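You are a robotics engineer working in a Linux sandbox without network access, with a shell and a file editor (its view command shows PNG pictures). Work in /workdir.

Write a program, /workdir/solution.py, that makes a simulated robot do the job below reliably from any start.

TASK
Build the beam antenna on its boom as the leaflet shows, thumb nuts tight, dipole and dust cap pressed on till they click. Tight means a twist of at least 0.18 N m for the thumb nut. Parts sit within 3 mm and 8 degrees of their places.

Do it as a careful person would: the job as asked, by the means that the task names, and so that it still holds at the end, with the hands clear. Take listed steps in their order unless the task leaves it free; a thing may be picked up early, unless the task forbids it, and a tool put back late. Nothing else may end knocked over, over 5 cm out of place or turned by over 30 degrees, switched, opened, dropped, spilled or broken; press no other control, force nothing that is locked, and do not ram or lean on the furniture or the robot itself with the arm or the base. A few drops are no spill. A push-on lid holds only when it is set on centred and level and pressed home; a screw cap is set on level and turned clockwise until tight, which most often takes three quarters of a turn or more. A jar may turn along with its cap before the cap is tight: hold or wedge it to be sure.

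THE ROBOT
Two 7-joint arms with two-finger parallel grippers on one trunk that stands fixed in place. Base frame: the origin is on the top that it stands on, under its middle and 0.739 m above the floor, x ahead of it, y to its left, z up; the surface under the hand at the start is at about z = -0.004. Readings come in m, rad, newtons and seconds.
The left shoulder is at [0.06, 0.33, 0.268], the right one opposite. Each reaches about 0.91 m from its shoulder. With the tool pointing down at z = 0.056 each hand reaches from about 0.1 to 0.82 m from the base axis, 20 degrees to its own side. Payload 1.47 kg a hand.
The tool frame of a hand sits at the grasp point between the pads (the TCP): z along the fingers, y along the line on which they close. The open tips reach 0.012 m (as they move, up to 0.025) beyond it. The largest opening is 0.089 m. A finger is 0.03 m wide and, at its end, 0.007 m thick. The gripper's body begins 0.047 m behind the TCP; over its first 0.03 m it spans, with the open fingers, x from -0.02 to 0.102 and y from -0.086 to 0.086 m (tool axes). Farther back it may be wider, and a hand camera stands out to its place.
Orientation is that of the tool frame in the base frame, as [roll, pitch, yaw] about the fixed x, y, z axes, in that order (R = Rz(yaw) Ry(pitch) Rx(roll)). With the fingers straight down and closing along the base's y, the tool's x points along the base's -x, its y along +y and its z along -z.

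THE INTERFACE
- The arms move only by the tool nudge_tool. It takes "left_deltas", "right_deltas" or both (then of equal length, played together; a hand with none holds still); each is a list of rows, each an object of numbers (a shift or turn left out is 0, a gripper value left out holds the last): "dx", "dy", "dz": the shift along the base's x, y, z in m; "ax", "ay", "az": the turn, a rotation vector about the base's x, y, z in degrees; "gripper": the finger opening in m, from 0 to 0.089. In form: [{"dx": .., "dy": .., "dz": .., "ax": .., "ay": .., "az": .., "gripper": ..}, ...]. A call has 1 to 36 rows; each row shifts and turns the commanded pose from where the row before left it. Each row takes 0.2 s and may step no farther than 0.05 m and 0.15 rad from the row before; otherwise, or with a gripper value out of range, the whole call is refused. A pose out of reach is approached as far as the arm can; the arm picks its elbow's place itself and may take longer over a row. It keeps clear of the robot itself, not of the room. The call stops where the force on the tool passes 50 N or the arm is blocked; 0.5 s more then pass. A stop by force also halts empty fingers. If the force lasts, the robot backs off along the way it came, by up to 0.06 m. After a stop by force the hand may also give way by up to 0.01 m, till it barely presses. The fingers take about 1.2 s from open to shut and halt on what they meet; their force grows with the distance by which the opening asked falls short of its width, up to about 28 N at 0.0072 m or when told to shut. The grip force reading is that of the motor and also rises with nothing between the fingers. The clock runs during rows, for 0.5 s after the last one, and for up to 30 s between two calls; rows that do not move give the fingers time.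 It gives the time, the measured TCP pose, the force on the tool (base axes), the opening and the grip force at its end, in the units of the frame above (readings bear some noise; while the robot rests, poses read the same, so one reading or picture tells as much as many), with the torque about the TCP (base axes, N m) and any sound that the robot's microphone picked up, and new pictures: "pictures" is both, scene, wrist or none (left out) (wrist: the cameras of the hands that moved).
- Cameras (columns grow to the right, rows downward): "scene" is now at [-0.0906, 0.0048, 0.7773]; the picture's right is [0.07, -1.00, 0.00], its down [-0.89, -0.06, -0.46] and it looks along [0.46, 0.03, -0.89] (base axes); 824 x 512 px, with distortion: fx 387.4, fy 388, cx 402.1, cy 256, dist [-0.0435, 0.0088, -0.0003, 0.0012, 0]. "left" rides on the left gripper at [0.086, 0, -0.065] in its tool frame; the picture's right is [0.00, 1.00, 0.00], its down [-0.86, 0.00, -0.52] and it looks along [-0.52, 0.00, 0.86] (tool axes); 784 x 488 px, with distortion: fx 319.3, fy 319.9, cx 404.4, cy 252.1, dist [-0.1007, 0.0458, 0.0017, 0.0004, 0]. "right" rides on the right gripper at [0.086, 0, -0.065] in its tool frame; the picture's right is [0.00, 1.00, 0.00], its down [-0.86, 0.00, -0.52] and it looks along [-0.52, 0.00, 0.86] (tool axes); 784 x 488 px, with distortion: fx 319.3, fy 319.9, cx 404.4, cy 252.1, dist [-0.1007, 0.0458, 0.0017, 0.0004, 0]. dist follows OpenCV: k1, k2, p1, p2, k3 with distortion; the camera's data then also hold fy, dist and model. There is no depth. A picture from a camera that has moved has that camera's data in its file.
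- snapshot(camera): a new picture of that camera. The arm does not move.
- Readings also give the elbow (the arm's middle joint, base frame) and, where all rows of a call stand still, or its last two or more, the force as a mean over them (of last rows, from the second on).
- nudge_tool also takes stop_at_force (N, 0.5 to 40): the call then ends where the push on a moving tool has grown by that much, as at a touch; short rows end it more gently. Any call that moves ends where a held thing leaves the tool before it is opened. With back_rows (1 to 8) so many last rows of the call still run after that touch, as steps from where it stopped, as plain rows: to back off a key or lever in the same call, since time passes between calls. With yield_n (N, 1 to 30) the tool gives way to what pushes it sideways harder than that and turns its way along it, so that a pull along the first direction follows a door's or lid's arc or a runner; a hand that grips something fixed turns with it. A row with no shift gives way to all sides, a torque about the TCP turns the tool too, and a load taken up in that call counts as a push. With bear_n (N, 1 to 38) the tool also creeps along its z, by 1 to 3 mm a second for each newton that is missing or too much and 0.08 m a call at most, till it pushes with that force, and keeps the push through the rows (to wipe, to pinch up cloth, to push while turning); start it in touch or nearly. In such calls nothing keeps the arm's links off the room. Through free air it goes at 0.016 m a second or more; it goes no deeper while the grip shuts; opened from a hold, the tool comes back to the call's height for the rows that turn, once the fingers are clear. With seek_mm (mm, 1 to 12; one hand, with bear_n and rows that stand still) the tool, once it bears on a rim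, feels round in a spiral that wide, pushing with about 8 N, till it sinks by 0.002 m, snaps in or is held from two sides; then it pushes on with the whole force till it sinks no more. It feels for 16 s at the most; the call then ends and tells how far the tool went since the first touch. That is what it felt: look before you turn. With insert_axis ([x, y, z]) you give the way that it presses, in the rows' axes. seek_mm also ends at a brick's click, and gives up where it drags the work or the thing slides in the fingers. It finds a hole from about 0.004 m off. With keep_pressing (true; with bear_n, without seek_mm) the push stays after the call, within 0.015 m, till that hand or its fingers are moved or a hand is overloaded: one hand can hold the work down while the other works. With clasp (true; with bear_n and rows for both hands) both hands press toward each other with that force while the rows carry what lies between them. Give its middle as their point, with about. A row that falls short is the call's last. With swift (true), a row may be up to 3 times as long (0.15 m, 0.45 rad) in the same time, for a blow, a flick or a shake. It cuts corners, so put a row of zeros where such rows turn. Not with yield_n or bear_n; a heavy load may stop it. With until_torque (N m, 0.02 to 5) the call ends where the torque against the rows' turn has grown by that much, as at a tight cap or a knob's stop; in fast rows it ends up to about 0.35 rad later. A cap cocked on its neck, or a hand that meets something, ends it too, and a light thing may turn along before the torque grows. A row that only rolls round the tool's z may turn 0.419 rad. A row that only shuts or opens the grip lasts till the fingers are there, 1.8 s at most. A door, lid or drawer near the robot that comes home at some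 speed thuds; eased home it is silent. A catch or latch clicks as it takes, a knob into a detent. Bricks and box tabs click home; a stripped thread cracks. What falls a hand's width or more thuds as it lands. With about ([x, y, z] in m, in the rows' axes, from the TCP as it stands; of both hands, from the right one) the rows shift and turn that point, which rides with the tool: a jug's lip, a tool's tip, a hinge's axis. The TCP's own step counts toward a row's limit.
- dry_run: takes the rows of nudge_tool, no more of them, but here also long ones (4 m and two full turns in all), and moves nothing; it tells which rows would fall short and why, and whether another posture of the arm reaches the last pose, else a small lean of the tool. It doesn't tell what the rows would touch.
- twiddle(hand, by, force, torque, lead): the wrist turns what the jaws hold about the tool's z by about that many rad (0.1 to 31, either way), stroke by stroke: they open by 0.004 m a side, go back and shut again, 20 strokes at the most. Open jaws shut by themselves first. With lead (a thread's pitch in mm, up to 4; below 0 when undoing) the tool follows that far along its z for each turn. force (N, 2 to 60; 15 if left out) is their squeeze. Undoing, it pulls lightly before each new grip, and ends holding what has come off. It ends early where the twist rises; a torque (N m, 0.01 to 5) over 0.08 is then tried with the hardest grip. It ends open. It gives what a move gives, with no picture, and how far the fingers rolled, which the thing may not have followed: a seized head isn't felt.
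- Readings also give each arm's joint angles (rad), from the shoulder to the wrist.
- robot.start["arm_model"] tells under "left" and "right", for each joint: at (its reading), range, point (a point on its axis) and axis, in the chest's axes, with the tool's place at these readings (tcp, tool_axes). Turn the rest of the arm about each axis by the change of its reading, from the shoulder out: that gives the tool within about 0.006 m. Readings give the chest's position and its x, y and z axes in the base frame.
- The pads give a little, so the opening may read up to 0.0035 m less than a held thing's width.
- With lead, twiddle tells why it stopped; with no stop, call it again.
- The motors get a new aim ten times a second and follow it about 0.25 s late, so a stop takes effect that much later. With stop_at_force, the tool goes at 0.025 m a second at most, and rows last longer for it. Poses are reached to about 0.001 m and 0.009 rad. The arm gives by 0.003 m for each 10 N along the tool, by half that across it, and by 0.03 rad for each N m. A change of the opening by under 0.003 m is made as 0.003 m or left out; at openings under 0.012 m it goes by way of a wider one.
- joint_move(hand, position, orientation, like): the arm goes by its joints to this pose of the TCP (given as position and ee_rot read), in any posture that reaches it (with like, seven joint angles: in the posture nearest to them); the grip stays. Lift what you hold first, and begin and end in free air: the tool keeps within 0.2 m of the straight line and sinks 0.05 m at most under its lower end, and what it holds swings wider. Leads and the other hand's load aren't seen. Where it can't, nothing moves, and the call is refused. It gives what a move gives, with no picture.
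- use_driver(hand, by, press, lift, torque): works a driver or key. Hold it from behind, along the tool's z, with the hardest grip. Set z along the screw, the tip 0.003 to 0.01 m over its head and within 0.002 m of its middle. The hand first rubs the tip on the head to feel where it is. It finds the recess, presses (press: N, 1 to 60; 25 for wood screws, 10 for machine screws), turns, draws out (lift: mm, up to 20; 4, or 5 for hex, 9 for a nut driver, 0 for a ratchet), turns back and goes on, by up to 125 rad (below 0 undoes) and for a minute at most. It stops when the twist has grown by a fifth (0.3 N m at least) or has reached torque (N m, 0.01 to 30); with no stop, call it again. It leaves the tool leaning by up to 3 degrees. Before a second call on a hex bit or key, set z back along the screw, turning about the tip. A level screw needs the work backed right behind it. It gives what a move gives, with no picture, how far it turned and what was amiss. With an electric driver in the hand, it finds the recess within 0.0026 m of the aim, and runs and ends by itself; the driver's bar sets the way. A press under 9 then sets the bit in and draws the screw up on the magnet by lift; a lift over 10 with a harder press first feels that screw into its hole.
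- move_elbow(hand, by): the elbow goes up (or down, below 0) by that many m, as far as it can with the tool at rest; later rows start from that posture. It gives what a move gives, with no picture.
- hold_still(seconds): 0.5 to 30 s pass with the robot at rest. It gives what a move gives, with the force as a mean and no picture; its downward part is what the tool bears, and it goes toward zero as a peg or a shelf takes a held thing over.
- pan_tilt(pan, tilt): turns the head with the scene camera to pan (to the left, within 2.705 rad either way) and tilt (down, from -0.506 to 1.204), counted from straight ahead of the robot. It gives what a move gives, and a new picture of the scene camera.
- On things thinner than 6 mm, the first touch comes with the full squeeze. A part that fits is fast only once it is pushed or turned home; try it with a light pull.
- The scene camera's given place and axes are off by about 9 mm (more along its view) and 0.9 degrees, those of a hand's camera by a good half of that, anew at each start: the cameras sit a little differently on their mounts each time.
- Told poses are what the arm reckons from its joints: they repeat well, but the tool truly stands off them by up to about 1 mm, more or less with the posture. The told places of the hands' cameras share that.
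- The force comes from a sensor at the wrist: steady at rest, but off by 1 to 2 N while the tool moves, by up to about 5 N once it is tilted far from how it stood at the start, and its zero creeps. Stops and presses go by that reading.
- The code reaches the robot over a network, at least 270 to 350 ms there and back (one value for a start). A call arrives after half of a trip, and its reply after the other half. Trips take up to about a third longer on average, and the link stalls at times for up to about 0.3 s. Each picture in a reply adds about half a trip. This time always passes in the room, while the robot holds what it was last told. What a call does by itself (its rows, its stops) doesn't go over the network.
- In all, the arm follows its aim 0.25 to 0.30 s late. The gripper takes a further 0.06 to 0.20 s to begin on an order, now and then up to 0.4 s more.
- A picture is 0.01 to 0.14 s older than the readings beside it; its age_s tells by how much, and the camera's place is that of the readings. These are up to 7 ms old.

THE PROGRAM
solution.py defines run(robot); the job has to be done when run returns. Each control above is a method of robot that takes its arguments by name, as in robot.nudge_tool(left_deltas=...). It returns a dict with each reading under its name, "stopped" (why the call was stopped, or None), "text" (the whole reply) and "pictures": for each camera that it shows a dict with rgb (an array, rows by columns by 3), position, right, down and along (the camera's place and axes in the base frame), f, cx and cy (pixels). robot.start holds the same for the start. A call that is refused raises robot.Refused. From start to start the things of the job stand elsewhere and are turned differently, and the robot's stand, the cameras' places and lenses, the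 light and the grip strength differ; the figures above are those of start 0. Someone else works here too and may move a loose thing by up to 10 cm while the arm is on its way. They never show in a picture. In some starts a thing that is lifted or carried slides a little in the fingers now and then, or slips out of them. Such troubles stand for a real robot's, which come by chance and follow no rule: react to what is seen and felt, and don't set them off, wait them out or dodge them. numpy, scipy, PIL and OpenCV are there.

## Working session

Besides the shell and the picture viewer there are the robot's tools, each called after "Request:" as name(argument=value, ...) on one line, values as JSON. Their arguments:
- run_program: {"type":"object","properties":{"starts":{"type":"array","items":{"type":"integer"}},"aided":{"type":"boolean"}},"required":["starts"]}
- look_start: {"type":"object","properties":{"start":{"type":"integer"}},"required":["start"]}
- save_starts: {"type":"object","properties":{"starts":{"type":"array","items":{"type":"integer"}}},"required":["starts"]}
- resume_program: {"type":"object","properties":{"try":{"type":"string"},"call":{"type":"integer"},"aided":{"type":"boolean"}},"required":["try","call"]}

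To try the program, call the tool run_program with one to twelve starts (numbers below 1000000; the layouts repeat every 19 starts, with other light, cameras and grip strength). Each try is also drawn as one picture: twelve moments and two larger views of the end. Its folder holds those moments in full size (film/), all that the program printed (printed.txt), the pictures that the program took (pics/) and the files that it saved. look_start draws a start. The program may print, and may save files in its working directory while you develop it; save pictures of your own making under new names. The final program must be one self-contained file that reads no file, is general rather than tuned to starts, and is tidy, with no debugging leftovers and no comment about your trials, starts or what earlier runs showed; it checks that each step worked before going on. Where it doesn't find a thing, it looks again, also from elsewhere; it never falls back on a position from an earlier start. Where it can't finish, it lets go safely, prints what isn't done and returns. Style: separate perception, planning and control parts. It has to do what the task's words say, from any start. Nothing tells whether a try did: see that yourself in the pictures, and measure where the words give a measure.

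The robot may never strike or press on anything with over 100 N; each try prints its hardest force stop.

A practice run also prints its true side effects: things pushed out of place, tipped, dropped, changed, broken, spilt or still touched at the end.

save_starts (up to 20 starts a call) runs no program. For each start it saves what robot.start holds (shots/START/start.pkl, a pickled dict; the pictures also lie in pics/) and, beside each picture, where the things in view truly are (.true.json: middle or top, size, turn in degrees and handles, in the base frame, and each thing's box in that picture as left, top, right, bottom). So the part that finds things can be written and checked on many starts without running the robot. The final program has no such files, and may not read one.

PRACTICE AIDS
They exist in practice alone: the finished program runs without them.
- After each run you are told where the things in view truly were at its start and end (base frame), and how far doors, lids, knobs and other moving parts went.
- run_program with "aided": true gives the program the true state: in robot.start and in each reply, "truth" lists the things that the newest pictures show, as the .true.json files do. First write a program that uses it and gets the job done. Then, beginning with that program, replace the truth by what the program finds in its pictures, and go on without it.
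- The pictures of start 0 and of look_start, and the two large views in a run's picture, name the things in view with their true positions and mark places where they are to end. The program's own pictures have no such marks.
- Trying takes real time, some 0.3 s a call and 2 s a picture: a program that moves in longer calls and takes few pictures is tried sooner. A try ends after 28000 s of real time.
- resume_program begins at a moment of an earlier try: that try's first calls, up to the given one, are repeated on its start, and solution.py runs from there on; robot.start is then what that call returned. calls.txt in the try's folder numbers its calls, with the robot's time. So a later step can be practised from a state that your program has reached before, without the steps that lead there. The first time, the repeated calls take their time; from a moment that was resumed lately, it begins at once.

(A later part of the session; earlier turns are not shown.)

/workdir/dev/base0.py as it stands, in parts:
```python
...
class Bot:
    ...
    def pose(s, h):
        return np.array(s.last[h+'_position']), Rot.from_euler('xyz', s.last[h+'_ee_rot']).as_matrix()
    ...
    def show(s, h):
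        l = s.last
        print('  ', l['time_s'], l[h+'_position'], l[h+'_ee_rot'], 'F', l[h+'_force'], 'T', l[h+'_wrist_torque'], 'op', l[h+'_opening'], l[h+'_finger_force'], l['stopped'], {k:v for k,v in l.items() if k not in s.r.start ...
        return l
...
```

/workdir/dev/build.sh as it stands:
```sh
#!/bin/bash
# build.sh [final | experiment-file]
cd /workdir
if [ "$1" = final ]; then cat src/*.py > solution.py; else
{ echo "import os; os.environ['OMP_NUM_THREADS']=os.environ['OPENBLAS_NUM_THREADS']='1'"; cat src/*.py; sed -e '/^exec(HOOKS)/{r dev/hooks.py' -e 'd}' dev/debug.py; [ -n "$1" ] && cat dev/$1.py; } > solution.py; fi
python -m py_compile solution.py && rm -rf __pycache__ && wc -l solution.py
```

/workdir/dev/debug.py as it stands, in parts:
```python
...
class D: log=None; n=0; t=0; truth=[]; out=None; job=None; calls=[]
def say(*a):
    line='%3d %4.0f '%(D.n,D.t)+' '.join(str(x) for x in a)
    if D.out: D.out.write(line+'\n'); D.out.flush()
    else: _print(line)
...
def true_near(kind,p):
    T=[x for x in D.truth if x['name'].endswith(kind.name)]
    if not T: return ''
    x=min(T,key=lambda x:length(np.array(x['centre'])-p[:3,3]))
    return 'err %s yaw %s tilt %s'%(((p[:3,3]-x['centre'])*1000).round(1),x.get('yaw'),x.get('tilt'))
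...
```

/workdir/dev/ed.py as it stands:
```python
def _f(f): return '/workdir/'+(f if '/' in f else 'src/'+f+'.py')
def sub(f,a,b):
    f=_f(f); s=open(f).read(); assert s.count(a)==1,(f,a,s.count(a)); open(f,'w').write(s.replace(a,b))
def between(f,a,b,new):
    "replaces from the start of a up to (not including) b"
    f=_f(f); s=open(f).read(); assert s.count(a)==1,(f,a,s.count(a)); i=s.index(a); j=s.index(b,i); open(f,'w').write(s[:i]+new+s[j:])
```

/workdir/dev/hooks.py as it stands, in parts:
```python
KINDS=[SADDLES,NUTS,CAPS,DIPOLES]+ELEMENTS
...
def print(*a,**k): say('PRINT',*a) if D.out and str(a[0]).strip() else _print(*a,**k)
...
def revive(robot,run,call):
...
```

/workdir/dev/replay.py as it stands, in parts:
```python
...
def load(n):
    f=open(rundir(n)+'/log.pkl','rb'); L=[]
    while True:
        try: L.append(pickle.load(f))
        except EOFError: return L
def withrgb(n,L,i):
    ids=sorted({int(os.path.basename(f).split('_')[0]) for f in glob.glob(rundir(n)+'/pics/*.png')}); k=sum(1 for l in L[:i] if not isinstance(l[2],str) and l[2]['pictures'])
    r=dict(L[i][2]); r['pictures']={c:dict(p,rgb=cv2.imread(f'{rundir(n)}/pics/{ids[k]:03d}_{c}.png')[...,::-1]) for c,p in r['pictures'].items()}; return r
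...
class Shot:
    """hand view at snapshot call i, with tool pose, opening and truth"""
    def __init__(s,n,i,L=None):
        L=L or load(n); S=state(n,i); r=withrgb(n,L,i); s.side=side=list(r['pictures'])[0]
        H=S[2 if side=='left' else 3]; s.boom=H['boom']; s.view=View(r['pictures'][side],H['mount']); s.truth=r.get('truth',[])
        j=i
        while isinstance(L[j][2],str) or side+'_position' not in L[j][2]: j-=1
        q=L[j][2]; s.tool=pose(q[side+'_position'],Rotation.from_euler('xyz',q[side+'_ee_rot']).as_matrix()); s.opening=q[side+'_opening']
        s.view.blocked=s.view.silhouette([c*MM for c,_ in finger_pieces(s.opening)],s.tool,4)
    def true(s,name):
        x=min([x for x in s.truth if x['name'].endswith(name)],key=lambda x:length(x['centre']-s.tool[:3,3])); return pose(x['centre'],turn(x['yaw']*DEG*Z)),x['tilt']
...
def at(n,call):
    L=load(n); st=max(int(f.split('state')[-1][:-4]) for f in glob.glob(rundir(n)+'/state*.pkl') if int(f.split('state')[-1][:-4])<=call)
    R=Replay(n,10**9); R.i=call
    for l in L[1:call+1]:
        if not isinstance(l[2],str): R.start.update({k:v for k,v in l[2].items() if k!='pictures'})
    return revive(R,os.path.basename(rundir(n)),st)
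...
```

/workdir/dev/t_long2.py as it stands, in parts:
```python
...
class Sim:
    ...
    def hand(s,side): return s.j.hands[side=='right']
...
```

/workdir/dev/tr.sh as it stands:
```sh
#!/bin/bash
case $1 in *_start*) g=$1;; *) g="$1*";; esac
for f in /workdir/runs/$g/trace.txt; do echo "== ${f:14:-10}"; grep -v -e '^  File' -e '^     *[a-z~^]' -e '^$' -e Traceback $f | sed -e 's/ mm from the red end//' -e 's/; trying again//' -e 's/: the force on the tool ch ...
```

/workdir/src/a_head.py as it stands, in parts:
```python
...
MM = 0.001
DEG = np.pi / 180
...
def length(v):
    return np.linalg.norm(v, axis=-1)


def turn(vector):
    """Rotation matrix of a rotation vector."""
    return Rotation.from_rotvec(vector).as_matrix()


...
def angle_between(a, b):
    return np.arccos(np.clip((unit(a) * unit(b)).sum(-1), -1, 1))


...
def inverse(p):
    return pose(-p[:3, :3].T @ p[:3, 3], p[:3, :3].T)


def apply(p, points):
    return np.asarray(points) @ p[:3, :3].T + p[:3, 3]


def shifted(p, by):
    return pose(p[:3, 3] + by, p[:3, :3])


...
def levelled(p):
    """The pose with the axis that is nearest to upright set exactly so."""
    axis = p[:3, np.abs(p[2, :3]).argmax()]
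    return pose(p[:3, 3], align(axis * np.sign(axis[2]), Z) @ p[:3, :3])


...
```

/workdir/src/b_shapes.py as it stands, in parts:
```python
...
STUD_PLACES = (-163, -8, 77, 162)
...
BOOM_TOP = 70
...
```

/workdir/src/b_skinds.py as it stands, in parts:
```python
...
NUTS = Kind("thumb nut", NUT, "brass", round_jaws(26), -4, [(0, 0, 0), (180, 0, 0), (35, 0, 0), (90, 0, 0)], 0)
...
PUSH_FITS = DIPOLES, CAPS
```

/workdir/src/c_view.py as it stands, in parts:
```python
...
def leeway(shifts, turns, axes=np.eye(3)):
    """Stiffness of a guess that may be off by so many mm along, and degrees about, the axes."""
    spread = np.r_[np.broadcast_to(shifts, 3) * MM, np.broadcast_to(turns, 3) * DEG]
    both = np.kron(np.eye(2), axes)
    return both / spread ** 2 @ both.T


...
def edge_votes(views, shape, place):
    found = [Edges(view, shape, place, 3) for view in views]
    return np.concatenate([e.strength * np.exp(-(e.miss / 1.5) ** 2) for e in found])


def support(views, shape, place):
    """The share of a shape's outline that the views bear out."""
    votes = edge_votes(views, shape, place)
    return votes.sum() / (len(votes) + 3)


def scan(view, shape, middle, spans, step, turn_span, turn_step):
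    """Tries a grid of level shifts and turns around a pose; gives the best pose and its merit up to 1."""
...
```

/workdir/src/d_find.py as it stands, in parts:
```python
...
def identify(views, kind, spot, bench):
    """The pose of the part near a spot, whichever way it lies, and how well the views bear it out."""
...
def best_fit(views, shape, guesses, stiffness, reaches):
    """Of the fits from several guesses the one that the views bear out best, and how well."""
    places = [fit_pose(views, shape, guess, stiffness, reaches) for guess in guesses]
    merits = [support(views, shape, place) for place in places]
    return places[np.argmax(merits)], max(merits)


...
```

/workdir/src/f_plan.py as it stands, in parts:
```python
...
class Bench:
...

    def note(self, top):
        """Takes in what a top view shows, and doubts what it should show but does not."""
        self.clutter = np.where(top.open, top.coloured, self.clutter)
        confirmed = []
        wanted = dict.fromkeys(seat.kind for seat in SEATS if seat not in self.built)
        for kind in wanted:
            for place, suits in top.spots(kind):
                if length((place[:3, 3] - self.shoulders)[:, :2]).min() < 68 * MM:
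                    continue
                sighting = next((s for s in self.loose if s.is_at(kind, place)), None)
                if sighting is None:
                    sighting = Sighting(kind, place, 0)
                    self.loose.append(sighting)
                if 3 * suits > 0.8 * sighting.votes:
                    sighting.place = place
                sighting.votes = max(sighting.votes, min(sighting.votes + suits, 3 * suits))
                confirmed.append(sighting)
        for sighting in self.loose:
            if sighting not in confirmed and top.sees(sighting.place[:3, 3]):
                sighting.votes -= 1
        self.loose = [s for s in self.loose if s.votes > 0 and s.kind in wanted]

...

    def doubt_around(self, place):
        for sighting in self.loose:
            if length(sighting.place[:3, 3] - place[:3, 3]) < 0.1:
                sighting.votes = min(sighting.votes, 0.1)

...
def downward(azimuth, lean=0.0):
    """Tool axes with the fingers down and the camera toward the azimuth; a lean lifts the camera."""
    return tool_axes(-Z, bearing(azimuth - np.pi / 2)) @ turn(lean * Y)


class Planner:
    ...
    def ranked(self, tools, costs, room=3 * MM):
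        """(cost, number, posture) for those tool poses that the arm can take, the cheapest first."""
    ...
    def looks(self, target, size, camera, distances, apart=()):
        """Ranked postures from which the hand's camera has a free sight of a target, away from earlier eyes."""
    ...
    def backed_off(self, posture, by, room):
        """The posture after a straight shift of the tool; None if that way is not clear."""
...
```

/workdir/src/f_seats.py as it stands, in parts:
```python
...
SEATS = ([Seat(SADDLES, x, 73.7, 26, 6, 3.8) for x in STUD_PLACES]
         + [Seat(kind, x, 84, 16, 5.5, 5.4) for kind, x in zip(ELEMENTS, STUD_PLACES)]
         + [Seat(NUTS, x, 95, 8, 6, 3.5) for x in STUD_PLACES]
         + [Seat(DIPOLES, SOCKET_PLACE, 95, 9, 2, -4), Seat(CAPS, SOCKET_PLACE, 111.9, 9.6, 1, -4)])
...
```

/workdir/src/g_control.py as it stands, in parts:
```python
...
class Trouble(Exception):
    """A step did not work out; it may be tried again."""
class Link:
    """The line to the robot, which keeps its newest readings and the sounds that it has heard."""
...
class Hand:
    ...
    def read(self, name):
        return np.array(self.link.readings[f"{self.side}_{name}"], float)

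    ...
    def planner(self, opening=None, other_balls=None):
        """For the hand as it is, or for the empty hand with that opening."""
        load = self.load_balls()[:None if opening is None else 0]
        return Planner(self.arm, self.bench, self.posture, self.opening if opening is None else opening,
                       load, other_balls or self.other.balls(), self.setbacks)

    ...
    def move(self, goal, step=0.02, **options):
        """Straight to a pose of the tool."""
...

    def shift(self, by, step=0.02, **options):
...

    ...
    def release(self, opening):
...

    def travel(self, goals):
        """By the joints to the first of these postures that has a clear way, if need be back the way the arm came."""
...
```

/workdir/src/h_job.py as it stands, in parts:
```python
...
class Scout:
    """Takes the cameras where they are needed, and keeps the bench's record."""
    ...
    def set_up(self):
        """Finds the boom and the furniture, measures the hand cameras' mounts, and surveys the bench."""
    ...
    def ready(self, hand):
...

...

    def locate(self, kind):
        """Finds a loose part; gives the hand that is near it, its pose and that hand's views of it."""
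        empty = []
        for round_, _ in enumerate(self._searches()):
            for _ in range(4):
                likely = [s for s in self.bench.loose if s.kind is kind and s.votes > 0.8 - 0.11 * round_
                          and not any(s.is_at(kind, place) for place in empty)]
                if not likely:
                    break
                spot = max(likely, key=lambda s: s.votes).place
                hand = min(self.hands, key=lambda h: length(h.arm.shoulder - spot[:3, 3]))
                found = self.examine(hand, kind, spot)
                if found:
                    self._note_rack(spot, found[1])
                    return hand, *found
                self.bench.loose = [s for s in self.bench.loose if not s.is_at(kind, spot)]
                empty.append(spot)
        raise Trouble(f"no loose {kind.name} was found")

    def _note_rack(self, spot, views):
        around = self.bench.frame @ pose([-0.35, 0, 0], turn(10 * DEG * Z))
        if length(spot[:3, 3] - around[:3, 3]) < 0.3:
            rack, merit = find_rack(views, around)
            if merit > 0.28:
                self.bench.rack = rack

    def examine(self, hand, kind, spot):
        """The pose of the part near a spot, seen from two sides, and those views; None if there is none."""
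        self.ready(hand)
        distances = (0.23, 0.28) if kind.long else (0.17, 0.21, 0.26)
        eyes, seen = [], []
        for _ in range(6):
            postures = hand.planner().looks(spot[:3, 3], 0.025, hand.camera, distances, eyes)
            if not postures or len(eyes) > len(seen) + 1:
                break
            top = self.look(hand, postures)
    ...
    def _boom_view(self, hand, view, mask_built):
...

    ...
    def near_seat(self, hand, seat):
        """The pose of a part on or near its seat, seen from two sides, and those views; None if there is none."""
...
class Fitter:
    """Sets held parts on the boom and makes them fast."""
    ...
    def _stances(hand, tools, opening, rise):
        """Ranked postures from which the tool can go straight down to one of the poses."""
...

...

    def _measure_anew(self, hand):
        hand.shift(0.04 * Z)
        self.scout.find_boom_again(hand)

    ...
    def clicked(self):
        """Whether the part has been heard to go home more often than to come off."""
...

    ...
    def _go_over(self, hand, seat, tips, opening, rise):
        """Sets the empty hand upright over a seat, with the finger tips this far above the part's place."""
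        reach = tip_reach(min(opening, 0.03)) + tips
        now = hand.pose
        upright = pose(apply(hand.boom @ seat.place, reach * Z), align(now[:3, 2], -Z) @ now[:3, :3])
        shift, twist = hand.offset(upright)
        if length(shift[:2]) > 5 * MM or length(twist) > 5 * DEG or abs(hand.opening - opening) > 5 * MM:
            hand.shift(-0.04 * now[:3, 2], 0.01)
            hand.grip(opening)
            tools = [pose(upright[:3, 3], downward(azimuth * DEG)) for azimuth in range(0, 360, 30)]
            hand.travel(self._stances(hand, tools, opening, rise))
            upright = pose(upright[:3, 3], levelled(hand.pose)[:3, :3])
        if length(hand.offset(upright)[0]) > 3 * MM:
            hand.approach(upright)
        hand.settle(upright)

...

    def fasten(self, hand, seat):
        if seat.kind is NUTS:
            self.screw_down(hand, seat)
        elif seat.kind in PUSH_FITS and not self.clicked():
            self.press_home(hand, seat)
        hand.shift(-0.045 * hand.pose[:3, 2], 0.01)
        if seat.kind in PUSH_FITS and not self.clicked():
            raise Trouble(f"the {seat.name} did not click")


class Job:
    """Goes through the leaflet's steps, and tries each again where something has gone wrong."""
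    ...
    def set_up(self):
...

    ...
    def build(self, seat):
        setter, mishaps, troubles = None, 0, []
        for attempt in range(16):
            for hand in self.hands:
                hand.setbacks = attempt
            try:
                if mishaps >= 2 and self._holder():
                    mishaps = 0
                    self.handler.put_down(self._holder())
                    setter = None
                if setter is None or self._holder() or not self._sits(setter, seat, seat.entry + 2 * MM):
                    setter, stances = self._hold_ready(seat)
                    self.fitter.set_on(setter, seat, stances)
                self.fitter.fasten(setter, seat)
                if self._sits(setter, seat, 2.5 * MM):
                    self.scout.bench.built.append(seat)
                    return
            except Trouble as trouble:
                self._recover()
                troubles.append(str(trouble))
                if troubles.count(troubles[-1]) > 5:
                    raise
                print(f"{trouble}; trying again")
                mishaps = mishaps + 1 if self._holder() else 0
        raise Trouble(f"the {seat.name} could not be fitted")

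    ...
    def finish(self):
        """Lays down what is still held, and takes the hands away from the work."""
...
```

```bash
cd /workdir/dev && python - <<'EOF'
from ed import *
sub('h_job','''    def _measure_anew(self, hand):''','''    def _upright_stances(self, hand, point, opening, rise):
        return self._stances(hand, [pose(point, downward(angle * DEG)) for angle in range(0, 360, 30)], opening, rise)

    def _measure_anew(self, hand):''')
sub('h_job','''            tools = [pose(upright[:3, 3], downward(azimuth * DEG)) for azimuth in range(0, 360, 30)]
            hand.travel(self._stances(hand, tools, opening, rise))
''','''            hand.travel(self._upright_stances(hand, upright[:3, 3], opening, rise))
''')
sub('h_job','''    def fasten(self, hand, seat):
''','''    def fastener(self, hand, seat):
        """The hand that is to make the part fast: this one, unless it cannot stand upright over the seat."""
        loose = seat.kind is NUTS or (seat.kind in PUSH_FITS and not self.clicked())
        if not loose or self._upright_stances(hand, apply(hand.boom @ seat.place, 0.04 * Z), 38 * MM, 0.035):
            return hand
        hand.shift(-0.045 * hand.pose[:3, 2], 0.01)
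        self.scout.near_seat(hand.other, seat)
        return hand.other

    def fasten(self, hand, seat):
''')
sub('h_job','''                self.fitter.fasten(setter, seat)
''','''                setter = self.fitter.fastener(setter, seat)
                self.fitter.fasten(setter, seat)
''')
EOF
sed -n '/^def edge_votes/,/^def calibrate/p' ../src/c_view.py | grep -v '^$' | head -90; grep -n "BOOM_TOP.*=" ../src/*.py
```

```text
def edge_votes(views, shape, place):
    found = [Edges(view, shape, place, 3) for view in views]
    return np.concatenate([e.strength * np.exp(-(e.miss / 1.5) ** 2) for e in found])
def support(views, shape, place):
    """The share of a shape's outline that the views bear out."""
    votes = edge_votes(views, shape, place)
    return votes.sum() / (len(votes) + 3)
def scan(view, shape, middle, spans, step, turn_span, turn_step):
    """Tries a grid of level shifts and turns around a pose; gives the best pose and its merit up to 1."""
    shifts = np.array(list(itertools.product(*[np.arange(-s, s + step / 2, step) for s in spans], [0])))
    best, best_merit = middle, -np.inf
    for angle in np.arange(-turn_span, turn_span + turn_step / 2, turn_step):
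        place = pose(middle[:3, 3], turn(angle * Z) @ middle[:3, :3])
        index, out = shape.outline(place, view.eye)
        some = slice(None, None, max(1, len(index) // 60))
        points, out = apply(place, shape.points[index[some]]), 0.8 * step * out[some] @ place[:3, :3].T
        inner, outer = view.project(points - out + shifts[:, None]), view.project(points + out + shifts[:, None])
        contrast = ((view.sample(inner) - view.sample(outer)) * shape.tint[index[some]]).sum(2)
        merits = (np.tanh(contrast / 20) * view.shows(inner)).mean(1)
        if merits.max() > best_merit:
            best, best_merit = shifted(place, shifts[merits.argmax()]), merits.max()
    return best, best_merit
def fit_mount(views, tools, fingers, mount, boom, reaches):
    """Moves a hand camera on its mount until the views fit the hand's fingers, and the boom too if a guess is given."""
    place = level = np.eye(4) if boom is None else levelled(boom)
    stiffness = np.zeros((12, 12))
    stiffness[:6, :6], stiffness[6:, 6:] = leeway((4, 4, 10), 0.5), leeway(30, (0.02, 0.02, 5))
    for reach in reaches:
        normal = stiffness.copy()
        push = -stiffness @ np.r_[step_between(np.eye(4), mount), step_between(level, place)]
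        for view, tool in zip(views, tools):
            view.pose = view.told @ mount
            view.blocked[:] = 0
            edges = Edges(view, fingers, tool, reach if boom is None else min(reach, 3))
            terms = [(edges, np.c_[-edges.by_step(view.pose), np.zeros((len(edges.miss), 6))], 0.3)]
            if boom is not None:
                view.blocked = view.silhouette(fingers.pieces, tool, 6)
                edges = Edges(view, BOOM, place, reach)
                terms.append((edges, np.c_[-edges.by_step(view.pose), edges.by_step(place)], 1.0))
            for edges, slope, share in terms:
                weighted = slope.T * edges.weights(reach) * share
                normal += weighted @ slope
                push += weighted @ edges.miss
        step = np.linalg.solve(normal, push)
        mount, place = stepped(mount, step[:6]), stepped(place, step[6:])
    return mount, place
def calibrate(views, tools, opening, boom):
../src/b_shapes.py:158:BOOM_TOP = 70
```

```bash
cd /workdir/dev && cat >> ../src/d_scene.py <<'EOF'


def find_stray(views, kind, around, spans, bench):
    """A part on or a little over a level stretch, found by its shape alone, and how well the views bear it out."""
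    swing, step = (60, 4) if kind.long else (90 if kind.spins else 0, 15)
    guesses = [scan(view, kind.shape, shifted(around, height * MM * Z), spans, 3 * MM, swing * DEG, step * DEG)[0]
               for view in views for height in (6, 14, 22, 30, 38)]
    spot, _ = best_fit(views, kind.shape, guesses, leeway(8, 5), (12, 9, 6, 4, 3))
    return identify(views, kind, levelled(spot), bench)
EOF
sed -n '/^def levelled/,/^def /p' ../src/a_head.py | head -12
cat > t_stray.py <<'EOF'
from replay import *
from multiprocessing import Pool
def job(c):
    n,a,b,kind,along=c; kind=KINDS[kind]; L=load(n); j=at(n,b); bench=j.scout.bench
    around,spans=(bench.boom@pose([along,0,0.07]),(0.08,0.03)) if along is not None else (pose([0.06,0,bench.level]),(0.04,0.08))
    V=[]
    for i in range(a,b+1):
        if L[i][0]=='snapshot' and 'scene' not in L[i][2]['pictures']:
            p=list(L[i][2]['pictures'].values())[0]; d=around[:3,3]-p['position']
            if length(d)<0.33 and angle_between(d,np.array(p['along']))<0.6: s=Shot(n,i,L); V.append((i,s))
    out=[]
    for (i,s),(k,u) in list(zip(V,V[1:]))[:4]:
        views=[j.scout._boom_view(j.hands[x.side=='right'],x.view,True) for x in (s,u)]; t=time.process_time()
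        p,m=find_stray(views,kind,around,spans,bench); D.truth=u.truth
        out.append('%s %s %d %d apart %.0f merit %.2f least %.2f n %d %s %.0fs'%(n[-3:],kind.name,i,k,angle_between(views[0].eye-p[:3,3],views[1].eye-p[:3,3])/DEG,m,min(support([v],kind.shape,p) for v in views),len(edge_votes(views,kind.shape,p)),true_near(kind,p),time.process_time()-t))
    return '\n'.join(out)
C=[('054_start247',2270,2600,2,-0.06),('054_start247',2010,2100,1,0.06),('054_start249',2010,2300,3,-0.1),('054_start249',1340,1900,1,None),('054_start247',575,595,0,None),
   ('054_start247',2270,2400,0,-0.06),('054_start247',2270,2400,1,-0.1),('054_start247',2010,2100,3,0.06),('054_start247',500,560,0,0.12),('054_start247',1080,1140,4,-0.1)]
with Pool(2) as P:
    for l in P.imap(job,C): print(l,flush=True)
EOF
timeout 570 python t_stray.py
```

```text
def levelled(p):
    """The pose with the axis that is nearest to upright set exactly so."""
    axis = p[:3, np.abs(p[2, :3]).argmax()]
    return pose(p[:3, 3], align(axis * np.sign(axis[2]), Z) @ p[:3, :3])


def heading(v):
247 dust cap 2272 2275 apart 31 merit 0.89 least 0.83 n 102 err [-0.1  1.   1.6] yaw 94.0 tilt 0 1s
247 dust cap 2275 2281 apart 57 merit 0.79 least 0.70 n 117 err [-0.4  0.6 -0.1] yaw 94.0 tilt 0 1s
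247 dust cap 2281 2285 apart 112 merit 0.63 least 0.55 n 118 err [-0.5  0.7 -0.2] yaw 94.0 tilt 0 1s
247 dust cap 2285 2288 apart 42 merit 0.74 least 0.56 n 117 err [-0.6  1.   0. ] yaw 94.0 tilt 0 1s
247 thumb nut 2013 2016 apart 25 merit 0.84 least 0.79 n 235 err [-0.7 -0.  -0.2] yaw -172.0 tilt 180 1s
247 thumb nut 2016 2019 apart 22 merit 0.79 least 0.75 n 227 err [-0.6 -0.3 -0.4] yaw -172.0 tilt 180 1s
247 thumb nut 2019 2023 apart 46 merit 0.71 least 0.66 n 232 err [-0.5 -0.3 -0.3] yaw -172.0 tilt 180 1s
247 thumb nut 2023 2027 apart 62 merit 0.73 least 0.65 n 227 err [-0.5 -0.3 -0.4] yaw -172.0 tilt 180 1s
249 dipole 2011 2014 apart 37 merit 0.72 least 0.70 n 635 err [-0.1 -0.2  1.1] yaw -95.0 tilt 0 7s
249 dipole 2014 2017 apart 41 merit 0.71 least 0.62 n 629 err [-0.2  0.2  1. ] yaw -95.0 tilt 0 7s
249 dipole 2017 2020 apart 80 merit 0.63 least 0.48 n 620 err [-0.  -0.1  1.4] yaw -95.0 tilt 0 23s
249 dipole 2020 2023 apart 43 merit 0.63 least 0.58 n 561 err [-0.5 -0.3  1.5] yaw -95.0 tilt 0 25s

247 saddle 576 580 apart 35 merit 0.55 least 0.54 n 273 err [-0.6 -0.7 -0.2] yaw -154.0 tilt 90 4s
247 saddle 580 584 apart 44 merit 0.41 least 0.24 n 260 err [3.7 1.2 0.2] yaw -154.0 tilt 90 4s
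247 saddle 584 588 apart 47 merit 0.49 least 0.40 n 234 err [-0.6 -0.5 -0.3] yaw -154.0 tilt 90 4s
247 saddle 588 592 apart 58 merit 0.54 least 0.51 n 234 err [-0.7 -0.2 -0.4] yaw -154.0 tilt 90 4s
247 saddle 2272 2275 apart 34 merit 0.36 least 0.07 n 235 err [18.6 28.  25.8] yaw 97.0 tilt 0 4s
247 saddle 2275 2281 apart 59 merit 0.34 least 0.22 n 252 err [19.4 58.3  5.2] yaw 97.0 tilt 0 3s
247 saddle 2281 2285 apart 110 merit 0.38 least 0.28 n 233 err [-6.2 58.1 -0.1] yaw 97.0 tilt 0 3s
247 saddle 2285 2288 apart 41 merit 0.37 least 0.23 n 209 err [-5.8 58.  -0. ] yaw 97.0 tilt 0 4s
247 thumb nut 2272 2275 apart 28 merit 0.25 least 0.13 n 106 err [  3.2 -34.3 -27.6] yaw 7.0 tilt 0 1s
247 thumb nut 2275 2281 apart 61 merit 0.11 least 0.00 n 127 err [ 57.6 -52.2   3.4] yaw 7.0 tilt 0 1s
247 thumb nut 2281 2285 apart 110 merit 0.43 least 0.00 n 32 err [ 48.2 -49.7   3.7] yaw 7.0 tilt 0 1s
247 thumb nut 2285 2288 apart 41 merit 0.54 least 0.00 n 42 err [-15.2 -44.8 -14. ] yaw 7.0 tilt 0 1s
247 dipole 2013 2016 apart 25 merit 0.10 least 0.06 n 271 err [  61.2 -311.4   50.7] yaw -75.0 tilt 0 23s
247 dipole 2016 2019 apart 22 merit 0.30 least 0.20 n 150 err [ -11.2 -279.5   46.1] yaw -75.0 tilt 0 23s
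247 dipole 2019 2023 apart 45 merit 0.28 least 0.24 n 205 err [  -9.7 -306.4   39.9] yaw -75.0 tilt 0 23s
247 dipole 2023 2027 apart 59 merit 0.24 least 0.07 n 270 err [  -5.3 -285.3   48.2] yaw -75.0 tilt 0 22s
247 saddle 502 506 apart 6 merit 0.31 least 0.14 n 234 err [-55.7 -39.8  16.5] yaw 98.0 tilt 0 4s
247 saddle 506 509 apart 33 merit 0.34 least 0.03 n 328 err [-16.7 -47.1  12. ] yaw 98.0 tilt 0 4s
247 saddle 509 515 apart 57 merit 0.45 least 0.14 n 216 err [ -9.3 -54.4  40. ] yaw 98.0 tilt 0 4s
247 saddle 515 519 apart 26 merit 0.33 least 0.10 n 250 err [ 38.6 -66.9  20.7] yaw 98.0 tilt 0 4s
247 red element 1082 1086 apart 17 merit 0.05 least 0.04 n 327 err [   5.4 -106.5   -8.4] yaw -82.0 tilt 0 8s
247 red element 1086 1089 apart 32 merit 0.07 least 0.05 n 388 err [   3.  -107.5   -9.4] yaw -82.0 tilt 0 8s
247 red element 1089 1092 apart 56 merit 0.05 least 0.00 n 388 err [ 32.6 -81.2 -20.8] yaw -82.0 tilt 0 7s
247 red element 1092 1098 apart 114 merit 0.04 least 0.00 n 256 err [ 31.  -80.9   3.3] yaw -82.0 tilt 0 7s
2238    0 identify dust cap [308.9 81.0 70.6 | 14.4 1.4 -33.8] 0.89 
2238    0 identify dust cap [308.6 80.6 68.9 | 0.0 0.0 -87.1] 0.79 err [-0.4  0.6 -0.1] yaw 94.0 tilt 0
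2238    0 identify dust cap [308.5 80.7 68.8 | -0.0 0.0 -80.6] 0.63 err [-0.5  0.7 -0.2] yaw 94.0 tilt 0
2238    0 identify dust cap [308.4 81.0 69.0 | -0.0 -0.0 -143.6] 0.74 err [-0.6  1.   0. ] yaw 94.0 tilt 0
1973    0 identify dipole [323.9 279.8 102.1 | -0.0 0.0 -95.6] 0.72 err [ 22.9 173.8  16.1] yaw -82.0 tilt 0
1973    0 identify dipole [323.8 280.2 102.0 | -0.0 -0.0 -95.3] 0.71 err [-0.2  0.2  1. ] yaw -95.0 tilt 0
1973    0 identify dipole [324.0 279.9 102.4 | 0.0 0.0 -95.2] 0.63 err [-0.  -0.1  1.4] yaw -95.0 tilt 0
1973    0 identify dipole [323.5 279.7 102.5 | 0.0 -0.0 -95.5] 0.63 err [-0.5 -0.3  1.5] yaw -95.0 tilt 0
409    0 identify saddle [268.3 -96.8 81.5 | 88.3 -9.1 98.5] 0.31 err [ -18.7 -122.8    9.5] yaw 87.0 tilt 0
409    0 identify saddle [307.3 -104.1 77.0 | -6.6 11.7 -82.7] 0.34 err [-16.7 -47.1  12. ] yaw 98.0 tilt 0
409    0 identify saddle [314.7 -111.4 105.0 | 88.7 -6.2 -170.9] 0.45 err [ -9.3 -54.4  40. ] yaw 98.0 tilt 0
409    0 identify saddle [362.6 -123.9 85.7 | -172.4 9.9 79.2] 0.33 err [ 38.6 -66.9  20.7] yaw 98.0 tilt 0
1051    0 identify red element [295.4 73.5 67.6 | -58.9 -90.0 0.0] 0.05 err [ -12.6 -282.5   53.6] yaw -75.0 tilt 0
1051    0 identify red element [293.0 72.5 66.6 | 89.6 90.0 30.8] 0.07 err [   3.  -107.5   -9.4] yaw -82.0 tilt 0
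1051    0 identify red element [322.6 98.8 55.2 | -88.6 48.4 -110.1] 0.05 err [ 32.6 -81.2 -20.8] yaw -82.0 tilt 0
1051    0 identify red element [321.0 99.1 79.3 | 89.9 -47.4 -109.5] 0.04 err [ 31.  -80.9   3.3] yaw -82.0 tilt 0<string>:61: UserWarning: Gimbal lock detected. Setting third angle to zero since it is not possible to uniquely determine all angles.
```

```bash
cd /workdir/dev && python - <<'EOF'
from ed import *
sub('d_scene','''    """A part on or a little over a level stretch, found by its shape alone, and how well the views bear it out."""''',
'''    """The pose of a part on or a little over a level stretch, found by its shape alone; None if there is none."""''')
sub('d_scene','''    return identify(views, kind, levelled(spot), bench)
''','''    place, _ = identify(views, kind, levelled(spot), bench)
    return place if min(support([view], kind.shape, place) for view in views) > 0.45 else None
''')
sub('h_job','''                hand = min(self.hands, key=lambda h: length(h.arm.shoulder - spot[:3, 3]))
''','''                hand = self._hand_near(spot)
''')
sub('h_job','''    def locate(self, kind):''','''    def _hand_near(self, place):
        return min(self.hands, key=lambda hand: length(hand.arm.shoulder - place[:3, 3]))

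    def locate(self, kind):''')
sub('h_job','''                empty.append(spot)
        raise Trouble(f"no loose {kind.name} was found")
''','''                empty.append(spot)
        return self._search_nooks(kind)

    def _search_nooks(self, kind):
        for around, spans in self.bench.nooks():
            hand, views = self._hand_near(around), []
            self.ready(hand)
            for _ in range(3):
                eyes = [view.eye for view in views]
                try:
                    hand.travel(hand.planner().looks(apply(around, 0.015 * Z), 0.01, hand.camera, (0.21, 0.26), eyes))
                except Trouble:
                    break
                views.append(self._boom_view(hand, hand.view(), True))
                place = find_stray(views[-2:], kind, around, spans, self.bench) if eyes else None
                if place is not None and not (kind is NUTS and self.bench.is_on_stud(place)):
                    return hand, place, views[-2:]
        raise Trouble(f"no loose {kind.name} was found")
''')
import glob
f=[f for f in glob.glob('/workdir/src/*.py') if 'def doubt_around' in open(f).read()][0][9:]
sub(f,'''    def note(self, top):''','''    def nooks(self):
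        """The level stretches that these masks hide and a dropped part may land on, each as a pose and its spans."""
        on_boom = [(self.boom @ pose([along, 0, BOOM_TOP * MM]), (0.075, 0.03)) for along in (-0.13, 0, 0.13)]
        return on_boom + [(pose([0.08, 0, self.level]), (0.05, 0.08))]

    def is_on_stud(self, place):
        along, across, _ = apply(inverse(self.boom), place[:3, 3]) / MM
        return any(np.hypot(along - stud, across) < 3 for stud in STUD_PLACES)

    def note(self, top):''')
EOF
cat > x_rev.py <<'EOF'
def experiment(robot):
    run,st,seats=CASE
    j=revive(robot,run,st); D.n=0
    for h in j.hands: h.trail=[]
    for i in seats:
        D.limit=D.t+900
        try: j.build(SEATS[i])
        except (Trouble,TimeoutError) as e: say('FAILED',e); break
    D.limit=1e9; j.finish()
D.limit=1e9
_c=Link.call
def _lim(self,*a,**k):
    if D.t>D.limit: raise TimeoutError('time')
    return _c(self,*a,**k)
Link.call=_lim
EOF
ls ../runs/054_start249/state* ../runs/054_start247/state* | sed 's/.*054_//' | tr '\n' ' '
(cat x_rev.py; echo "CASE=('054_start247',409,[3])") > x_case.py; ./build.sh x_case; sed -n '/    def _take/,/    def inspect/p' ../src/h_job.py | head -48
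```

```text
start247/state1051.pkl start247/state1616.pkl start247/state1796.pkl start247/state1872.pkl start247/state1976.pkl start247/state209.pkl start247/state2185.pkl start247/state2238.pkl start247/state333.pkl start247/state409.pkl start247/state56.pkl start247/state928.pkl start249/state1137.pkl start249/state1274.pkl start249/state1334.pkl start249/state137.pkl start249/state179.pkl start249/state1973.pkl start249/state274.pkl start249/state389.pkl start249/state506.pkl start249/state60.pkl start249/state687.pkl start249/state880.pkl start249/state990.pkl 2757 solution.py
    def _take(self, hand, kind, place, views, grip, opening, start):
        """Goes in from the start posture and shuts the jaws on the part."""
        self.bench.failed_grips.append(place @ grip.tool)
        hand.grip(opening)
        hand.travel([start])
        above = hand.pose
        try:
            place = self.scout.look_again(hand, kind, place, views)
            if hand.move(place @ grip.tool, 5 * MM, stop_at_force=4)["stopped"]:
                raise Trouble(f"the hand met something beside the {kind.name}")
            hand.settle(place @ grip.tool)
            if length(hand.offset(place @ grip.tool)[0]) > 3 * MM:
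                raise Trouble(f"the hand does not get to the {kind.name}")
            place = self.scout.look_again(hand, kind, place, views)
            if length(hand.offset(place @ grip.tool)[0]) > 1.5 * MM:
                hand.settle(place @ grip.tool)
            held = squared(inverse(hand.pose) @ place, grip)
            hand.grip(grip.width - 10 * MM)
            if abs(hand.opening - grip.width) > 2.5 * MM:
                hand.grip(opening)
                raise Trouble(f"the fingers missed the {kind.name}")
        except Trouble:
            hand.move(above)
            raise
        hand.kind, hand.held, hand.width, hand.makeshift = kind, held, grip.width, grip.makeshift
        self.bench.failed_grips = []

    @staticmethod
    def inspect(hand, least=0.0):
```

Request:
resume_program(try="054_start247", call=500, aided=true)

```text
start 247: the program ran to its end; ended at 1209 s after 144 calls; force stops 0; side effects: none; picture: runs/055_start247/film.png
truly, at the start (base frame, m): element saddle middle [0.216, 0.057, 0.002], turned 132.0 degrees; red element middle [0.308, 0.356, 0.014], turned -75.0 degrees; element saddle middle [0.383, -0.179, 0.004], turned 66.0 degrees; gold element middle [0.289, 0.429, 0.014], turned -75.0 degrees; element saddle middle [0.246, -0.425, 0.002], turned -128.0 degrees; green element middle [0.318, 0.319, 0.014], turned -75.0 degrees; element saddle middle [0.226, -0.348, 0.002], turned -26.0 degrees; blue element middle [0.298, 0.393, 0.014], turned -75.0 degrees; thumb nut middle [0.133, -0.145, -0.001], turned 118.0 degrees; thumb nut middle [0.17, -0.26, -0.001], turned 101.0 degrees; thumb nut middle [0.576, -0.236, -0.001], turned 118.0 degrees; thumb nut middle [0.511, -0.2, -0.001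], turned 178.0 degrees; loop dipole middle [0.329, 0.274, 0.022], turned -75.0 degrees; dust cap middle [0.334, -0.464, -0.001], turned -11.0 degrees; antenna leaflet middle [0.563, 0.069, 0.124], turned -83.0 degrees; element rest middle [0.31, 0.347, 0.002], turned -75.0 degrees
truly, at the end (base frame, m): element saddle middle [0.336, -0.141, 0.065], turned 98.0 degrees; red element middle [0.308, 0.356, 0.014], turned -75.0 degrees; element saddle middle [0.324, -0.057, 0.065], turned 97.0 degrees; gold element middle [0.289, 0.429, 0.014], turned -75.0 degrees; element saddle middle [0.313, 0.027, 0.065], turned 98.0 degrees; green element middle [0.318, 0.319, 0.014], turned -75.0 degrees; element saddle middle [0.291, 0.18, 0.065], turned -82.0 degrees; blue element middle [0.298, 0.393, 0.014], turned -75.0 degrees; thumb nut middle [0.133, -0.145, -0.001], turned 118.0 degrees; thumb nut middle [0.17, -0.26, -0.001], turned 101.0 degrees; thumb nut middle [0.576, -0.236, -0.001], turned 118.0 degrees; thumb nut middle [0.511, -0.2, -0.001], turned 178.0 degrees; loop dipole middle [0.329, 0.274, 0.022], turned -75.0 degrees; dust cap middle [0.334, -0.464, -0.001], turned -11.0 degrees; pink channel crystal middle [0.221, 0.544, 0.018], turned -82.0 degrees; repeater antenna middle [0.326, 0.559, 0.038], turned -82.0 degrees
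```

```bash
cd /workdir && cp dev/final_050.txt solution.py; W=130 dev/tr.sh 055 | grep -v "identify.* 0\.[0-4][0-9] err" | tail -40
```

```text
== 055_start247
 0 936 ## build saddle 356
 23 973 EMPTY saddle [72.2 60.1 1.2 | -0.0 -0.0 -172.0]
 41 1007 identify saddle [76.1 -12.8 2.1 | 180.0 0.0 -5.2] 0.58 err [-0.9 -0.8 0.1] yaw -6.0 tilt 180
 41 1007 ## shove right False [ 8. 85. 0.] [-0.67 0.06 -0.74]
 50 1040 PRINT the saddle had to be brought into the open
 60 1056 identify saddle [84.0 68.5 2.5 | -180.0 0.0 -4.6] 0.77 err [-0. 0.5 0.5] yaw -4.0 tilt 180
 60 1056 take left grip(w30 lean165 c5.7) slant 15 spare 16
 73 1080 inspect [0.1 0.1 0. ] sup 0.68 open 29.9 err [ 0.1 -0.3 0.2] yaw -4.0 tilt 180
 73 1080 ## pass_on left
 77 1088 inspect [0.1 0.1 0. ] sup 0.75 open 29.9 err [0.5 0.7 0.6] yaw -180.0 tilt 120
 77 1088 take right grip(w24 lean45 c0.0) slant 75 spare 20
 92 1114 inspect SLID [-1.4 -0.5 0. ] sup 0.63 open 24.8 err [ 0.6 -0.1 0.5] yaw 180.0 tilt 120
 92 1114 ## put_down right
 93 1114 REFUSED joint_move was refused: it found no way there; nothing moved
 97 1128 > {'stop_at_force': 3} z30.2 F [0.3, -0.6, 1.3] stopped in row 10 (right hand) TOUCH
109 1151 identify saddle [123.3 84.1 2.1 | 0.0 -0.0 -81.4] 0.83 err [0.3 0.1 0.1] yaw 98.0 tilt 0
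109 1151 take left grip(w24 lean0 c0.5) slant 0 spare 16
121 1172 inspect [-0.1 -0. 0. ] sup 0.77 open 23.9 err [ 0.1 0.2 -0.4] yaw 99.0 tilt 0
125 1178 inspect [-0. 0. 0.] sup 0.80 open 23.9 err [-0.2 0.2 -0.2] yaw 98.0 tilt 1
132 1189 hole: part [-0. -0. 19.8] seen [-0.3 -0.4 0. ] cam [-0. 1. 0.] F [0.3 0.3 0.1]
141 1202 on_seat -0.2 err [ 0.3 -0. -0.5] yaw 98.0 tilt 0
143 1209 END cpu 28
```

```bash
cd /workdir/dev && cat > x_perch.py <<'EOF'
def experiment(robot):
    job=Job(robot); job.set_up(); b=job.scout.bench; rng=np.random.default_rng(int(abs(b.boom[0,3])*1e6))
    p0,l0,f0,u0=Fitter._present,Scout.locate,Fitter.fastener,Fitter._upright_stances; todo={}; nook=[]
    def present(self,hand,seat,stances):
        if seat not in todo: return p0(self,hand,seat,stances)
        where=todo.pop(seat); k=seat.kind; low=-k.shape.corners[:,2].min()
        for _ in range(200):
            if where=='mast': p=pose([rng.uniform(.066,.075),rng.uniform(-.055,.055),b.level+low+0.008],turn(rng.uniform(0,7)*Z)@turn(rng.uniform(0,.5)*X))
            else: p=hand.boom@pose([rng.choice([-.13,-.05,.035,.115])+rng.normal()*.006,rng.normal()*0.0015,0.072+low],turn((rng.normal()*.15+rng.choice([0,np.pi]) if k.long else rng.uniform(0,7))*Z))
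            pl=hand.planner(hand.width+0.012); t=p@inverse(hand.held); R=pl.ranked([t],[0],0)
            q=pl.backed_off(R[0][2],0.04*Z,0) if R else None
            if q is not None: break
        else: say('no perch'); return p0(self,hand,seat,stances)
        hand.travel([q]); hand.move(t,3*MM,stop_at_force=3); say('DROP',k.name,show(p)); hand.release(hand.width+0.012); hand.shift(0.05*Z); nook.append(1)
        raise Trouble('dropped')
    def locate(self,kind):
        if nook:
            nook.pop()
            try: r=self._search_nooks(kind); say('NOOK',show(r[1]),true_near(kind,r[1])); return r
            except Trouble: say('NOOK FAILED')
        return l0(self,kind)
    def fastener(self,hand,seat):
        if seat in (SEATS[9],SEATS[13]): Fitter._upright_stances=lambda *a:[]
        try: h=f0(self,hand,seat)
        finally: Fitter._upright_stances=u0
        if h is not hand: say('HANDOVER',h.side)
        return h
    Fitter._present,Scout.locate,Fitter.fastener=present,locate,fastener
    for i,w in ((0,0),(1,1),(4,0),(5,1),(8,1),(9,'mast'),(12,1),(13,1)):
        if w: todo[SEATS[i]]=w
        D.limit=D.t+800
        try: job.build(SEATS[i])
        except (Trouble,TimeoutError) as e: D.limit=1e9; say('FAILED',i,e); job.finish()
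    D.limit=1e9; job.finish()
D.limit=1e9
_c=Link.call
def _lim(self,*a,**k):
    if D.t>D.limit: raise TimeoutError('time')
    return _c(self,*a,**k)
Link.call=_lim
EOF
./build.sh x_perch
```

```text
2781 solution.py
```

Request:
run_program(starts=[249,251], aided=true)

```text
start 249: the program ran to its end; ended at 1924 s after 914 calls; force stops 0; side effects: none; picture: runs/056_start249/film.png
truly, at the start (base frame, m): element saddle middle [0.558, -0.153, 0.009], turned 28.0 degrees; red element middle [0.447, 0.546, 0.02], turned -83.0 degrees; element saddle middle [0.388, 0.082, 0.009], turned 93.0 degrees; gold element middle [0.438, 0.622, 0.02], turned -83.0 degrees; element saddle middle [0.235, -0.053, 0.017], turned -34.0 degrees; green element middle [0.452, 0.509, 0.02], turned -83.0 degrees; element saddle middle [0.473, -0.098, 0.009], turned -20.0 degrees; blue element middle [0.443, 0.584, 0.02], turned -83.0 degrees; thumb nut middle [0.15, 0.092, 0.005], turned -91.0 degrees; thumb nut middle [0.219, -0.243, 0.007], turned -161.0 degrees; thumb nut middle [0.339, -0.097, 0.013], turned 68.0 degrees; thumb nut middle [0.069, -0.207, 0.005], turned -2.0 degrees; loop dipole middle [0.457, 0.463, 0.028], turned -83.0 degrees; dust cap middle [0.129, -0.072, 0.005], turned -124.0 degrees; antenna leaflet middle [0.537, 0.184, 0.131], turned -94.0 degrees; element rest middle [0.448, 0.537, 0.008], turned -83.0 degrees
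truly, at the end (base frame, m): element saddle middle [0.558, -0.153, 0.009], turned 28.0 degrees; red element middle [0.313, 0.35, 0.082], turned -95.0 degrees; element saddle middle [0.3, 0.195, 0.072], turned 85.0 degrees; gold element middle [0.3, 0.195, 0.082], turned 85.0 degrees; element saddle middle [0.313, 0.35, 0.072], turned 85.0 degrees; green element middle [0.452, 0.509, 0.02], turned -83.0 degrees; element saddle middle [0.473, -0.098, 0.009], turned -20.0 degrees; blue element middle [0.443, 0.584, 0.02], turned -83.0 degrees; thumb nut middle [0.294, 0.149, 0.075], turned -160.0 degrees; thumb nut middle [0.3, 0.196, 0.093], turned -93.0 degrees; thumb nut middle [0.341, -0.097, 0.013], turned 69.0 degrees; thumb nut middle [0.312, 0.35, 0.093], turned -158.0 degrees; loop dipole middle [0.306, 0.275, 0.093], turned -94.0 degrees; dust cap middle [0.306, 0.275, 0.11], turned 129.0 degrees; steward radio middle [0.24, -0.539, 0.076], turned -92.0 degrees; steward radio middle [0.13, -0.531, 0.076], turned -96.0 degrees

start 251: the program ran to its end; ended at 2802 s after 1242 calls; force stops 0; side effects: none; picture: runs/056_start251/film.png
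truly, at the start (base frame, m): element saddle middle [0.247, -0.347, 0.01], turned 56.0 degrees; red element middle [0.291, 0.347, 0.022], turned -52.0 degrees; element saddle middle [0.579, -0.42, 0.01], turned -136.0 degrees; gold element middle [0.244, 0.406, 0.022], turned -52.0 degrees; element saddle middle [0.492, -0.307, 0.018], turned -161.0 degrees; green element middle [0.314, 0.317, 0.022], turned -52.0 degrees; element saddle middle [0.188, -0.189, 0.01], turned -23.0 degrees; blue element middle [0.267, 0.377, 0.022], turned -52.0 degrees; thumb nut middle [0.216, -0.247, 0.007], turned -173.0 degrees; thumb nut middle [0.29, -0.442, 0.007], turned 136.0 degrees; thumb nut middle [0.386, -0.213, 0.015], turned -104.0 degrees; thumb nut middle [0.221, -0.03, 0.007], turned 99.0 degrees; loop dipole middle [0.322, 0.235, 0.021], turned -24.0 degrees; dust cap middle [0.443, -0.301, 0.015], turned 82.0 degrees; parts board middle [0.452, -0.299, 0.004], turned -83.0 degrees; antenna boom middle [0.375, 0.024, 0.048], turned -81.0 degrees
truly, at the end (base frame, m): element saddle middle [0.374, 0.031, 0.073], turned 98.0 degrees; red element middle [0.35, 0.185, 0.083], turned -80.0 degrees; element saddle middle [0.579, -0.42, 0.01], turned -136.0 degrees; gold element middle [0.374, 0.032, 0.083], turned 98.0 degrees; element saddle middle [0.492, -0.307, 0.018], turned -161.0 degrees; green element middle [0.314, 0.317, 0.022], turned -52.0 degrees; element saddle middle [0.35, 0.185, 0.073], turned 99.0 degrees; blue element middle [0.267, 0.377, 0.022], turned -52.0 degrees; thumb nut middle [0.216, -0.247, 0.007], turned -173.0 degrees; thumb nut middle [0.29, -0.442, 0.007], turned 136.0 degrees; thumb nut middle [0.374, 0.032, 0.094], turned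 -103.0 degrees; thumb nut middle [0.35, 0.185, 0.094], turned 73.0 degrees; loop dipole middle [0.441, -0.068, 0.045], turned -103.0 degrees; dust cap middle [0.362, 0.11, 0.091], turned -171.0 degrees; plan key middle [0.224, 0.54, 0.031], turned -81.0 degrees; pink channel crystal middle [0.276, 0.548, 0.026], turned -81.0 degrees
```

```bash
cd /workdir && cp dev/final_050.txt solution.py; W=120 dev/tr.sh 056 | grep -E "==|DROP|FAILED|PRINT|END|Error|shove|swing|NOOK|HANDOVER|no perch" | grep -v "PRINT dropped"
```

```text
== 056_start249
152 274 PRINT the saddle has been moved
163 289 ## _swing_boom left saddle [358.0 -10.2 7.8 | 0.0 0.0 -93.8]
179 319 DROP saddle [288.7 76.7 79.6 | -0.0 -0.0 -58.0]
217 388 NOOK [288.9 76.2 78.4 | -0.0 0.0 -58.9] err [-0.1 -0.8 -0.6] yaw 122.0 tilt 0
310 539 DROP gold element [289.0 81.2 73.8 | 0.0 0.0 73.2]
348 616 NOOK [288.4 81.4 70.5 | -0.0 0.0 -106.7] err [-0.6 0.4 -1.5] yaw 73.0 tilt 0
403 714 DROP thumb nut [294.4 148.0 76.6 | 0.0 0.0 149.0]
458 804 NOOK FAILED
520 917 HANDOVER left
586 1173 no perch
618 1225 HANDOVER left
660 1443 DROP dipole [288.8 69.8 89.1 | -0.0 -0.0 -88.2]
698 1574 NOOK [289.2 70.1 87.6 | -0.0 -0.0 -88.2] err [0.2 0.1 0.6] yaw -88.0 tilt 0
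783 1720 DROP dust cap [303.2 232.9 76.4 | -0.0 0.0 -40.8]
817 1775 NOOK [302.1 232.4 75.1 | -0.0 0.0 -140.2] err [ 0.1 -0.6 0.1] yaw 124.0 tilt 0
871 1858 HANDOVER right
914 1924 END cpu 249
== 056_start251
117 210 DROP saddle [355.3 154.2 80.7 | -0.0 -0.0 -50.4]
138 242 NOOK [355.8 153.6 79.6 | 0.0 0.0 -49.6] err [-0.2 -0.4 -0.4] yaw -50.0 tilt 0
281 504 DROP gold element [391.1 -99.4 74.9 | 0.0 0.0 93.8]
321 590 NOOK [391.4 -100.3 72.1 | 0.0 0.0 -85.7] err [-0.6 -1.3 -1.9] yaw 94.0 tilt 0
376 683 DROP thumb nut [395.9 -96.7 77.8 | -0.0 0.0 14.0]
417 752 NOOK [395.9 -97.1 75.9 | -0.0 0.0 -82.8] err [-0.1 -1.1 -1.1] yaw 57.0 tilt 0
497 1026 PRINT the thumb nut slipped out of the fingers
517 1057 no perch
547 1106 HANDOVER left
583 1315 PRINT the hand met something beside the dipole
635 1415 DROP dipole [392.9 -90.4 90.1 | 0.0 0.0 97.8]
675 1553 NOOK [392.5 -90.9 89.3 | -0.0 -0.0 -83.2] err [-0.5 -0.9 0.3] yaw -83.0 tilt 0
684 1577 PRINT the hand met something beside the dipole
822 2094 FAILED 12 time
844 2130 DROP dust cap [393.3 -84.1 77.8 | -0.0 -0.0 -72.2]
900 2227 NOOK FAILED
1047 2476 HANDOVER right
1063 2503 PRINT the dust cap 106 did not click
1082 2534 HANDOVER left
1100 2564 PRINT the dust cap 106 did not click
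1118 2594 HANDOVER right
1134 2619 PRINT the dust cap 106 did not click
1152 2651 HANDOVER left
1168 2678 PRINT the dust cap 106 did not click
1186 2708 HANDOVER right
1206 2740 PRINT the dust cap 106 did not click
1224 2770 HANDOVER left
1241 2799 FAILED 13 the dust cap 106 did not click
1242 2802 END cpu 527
```

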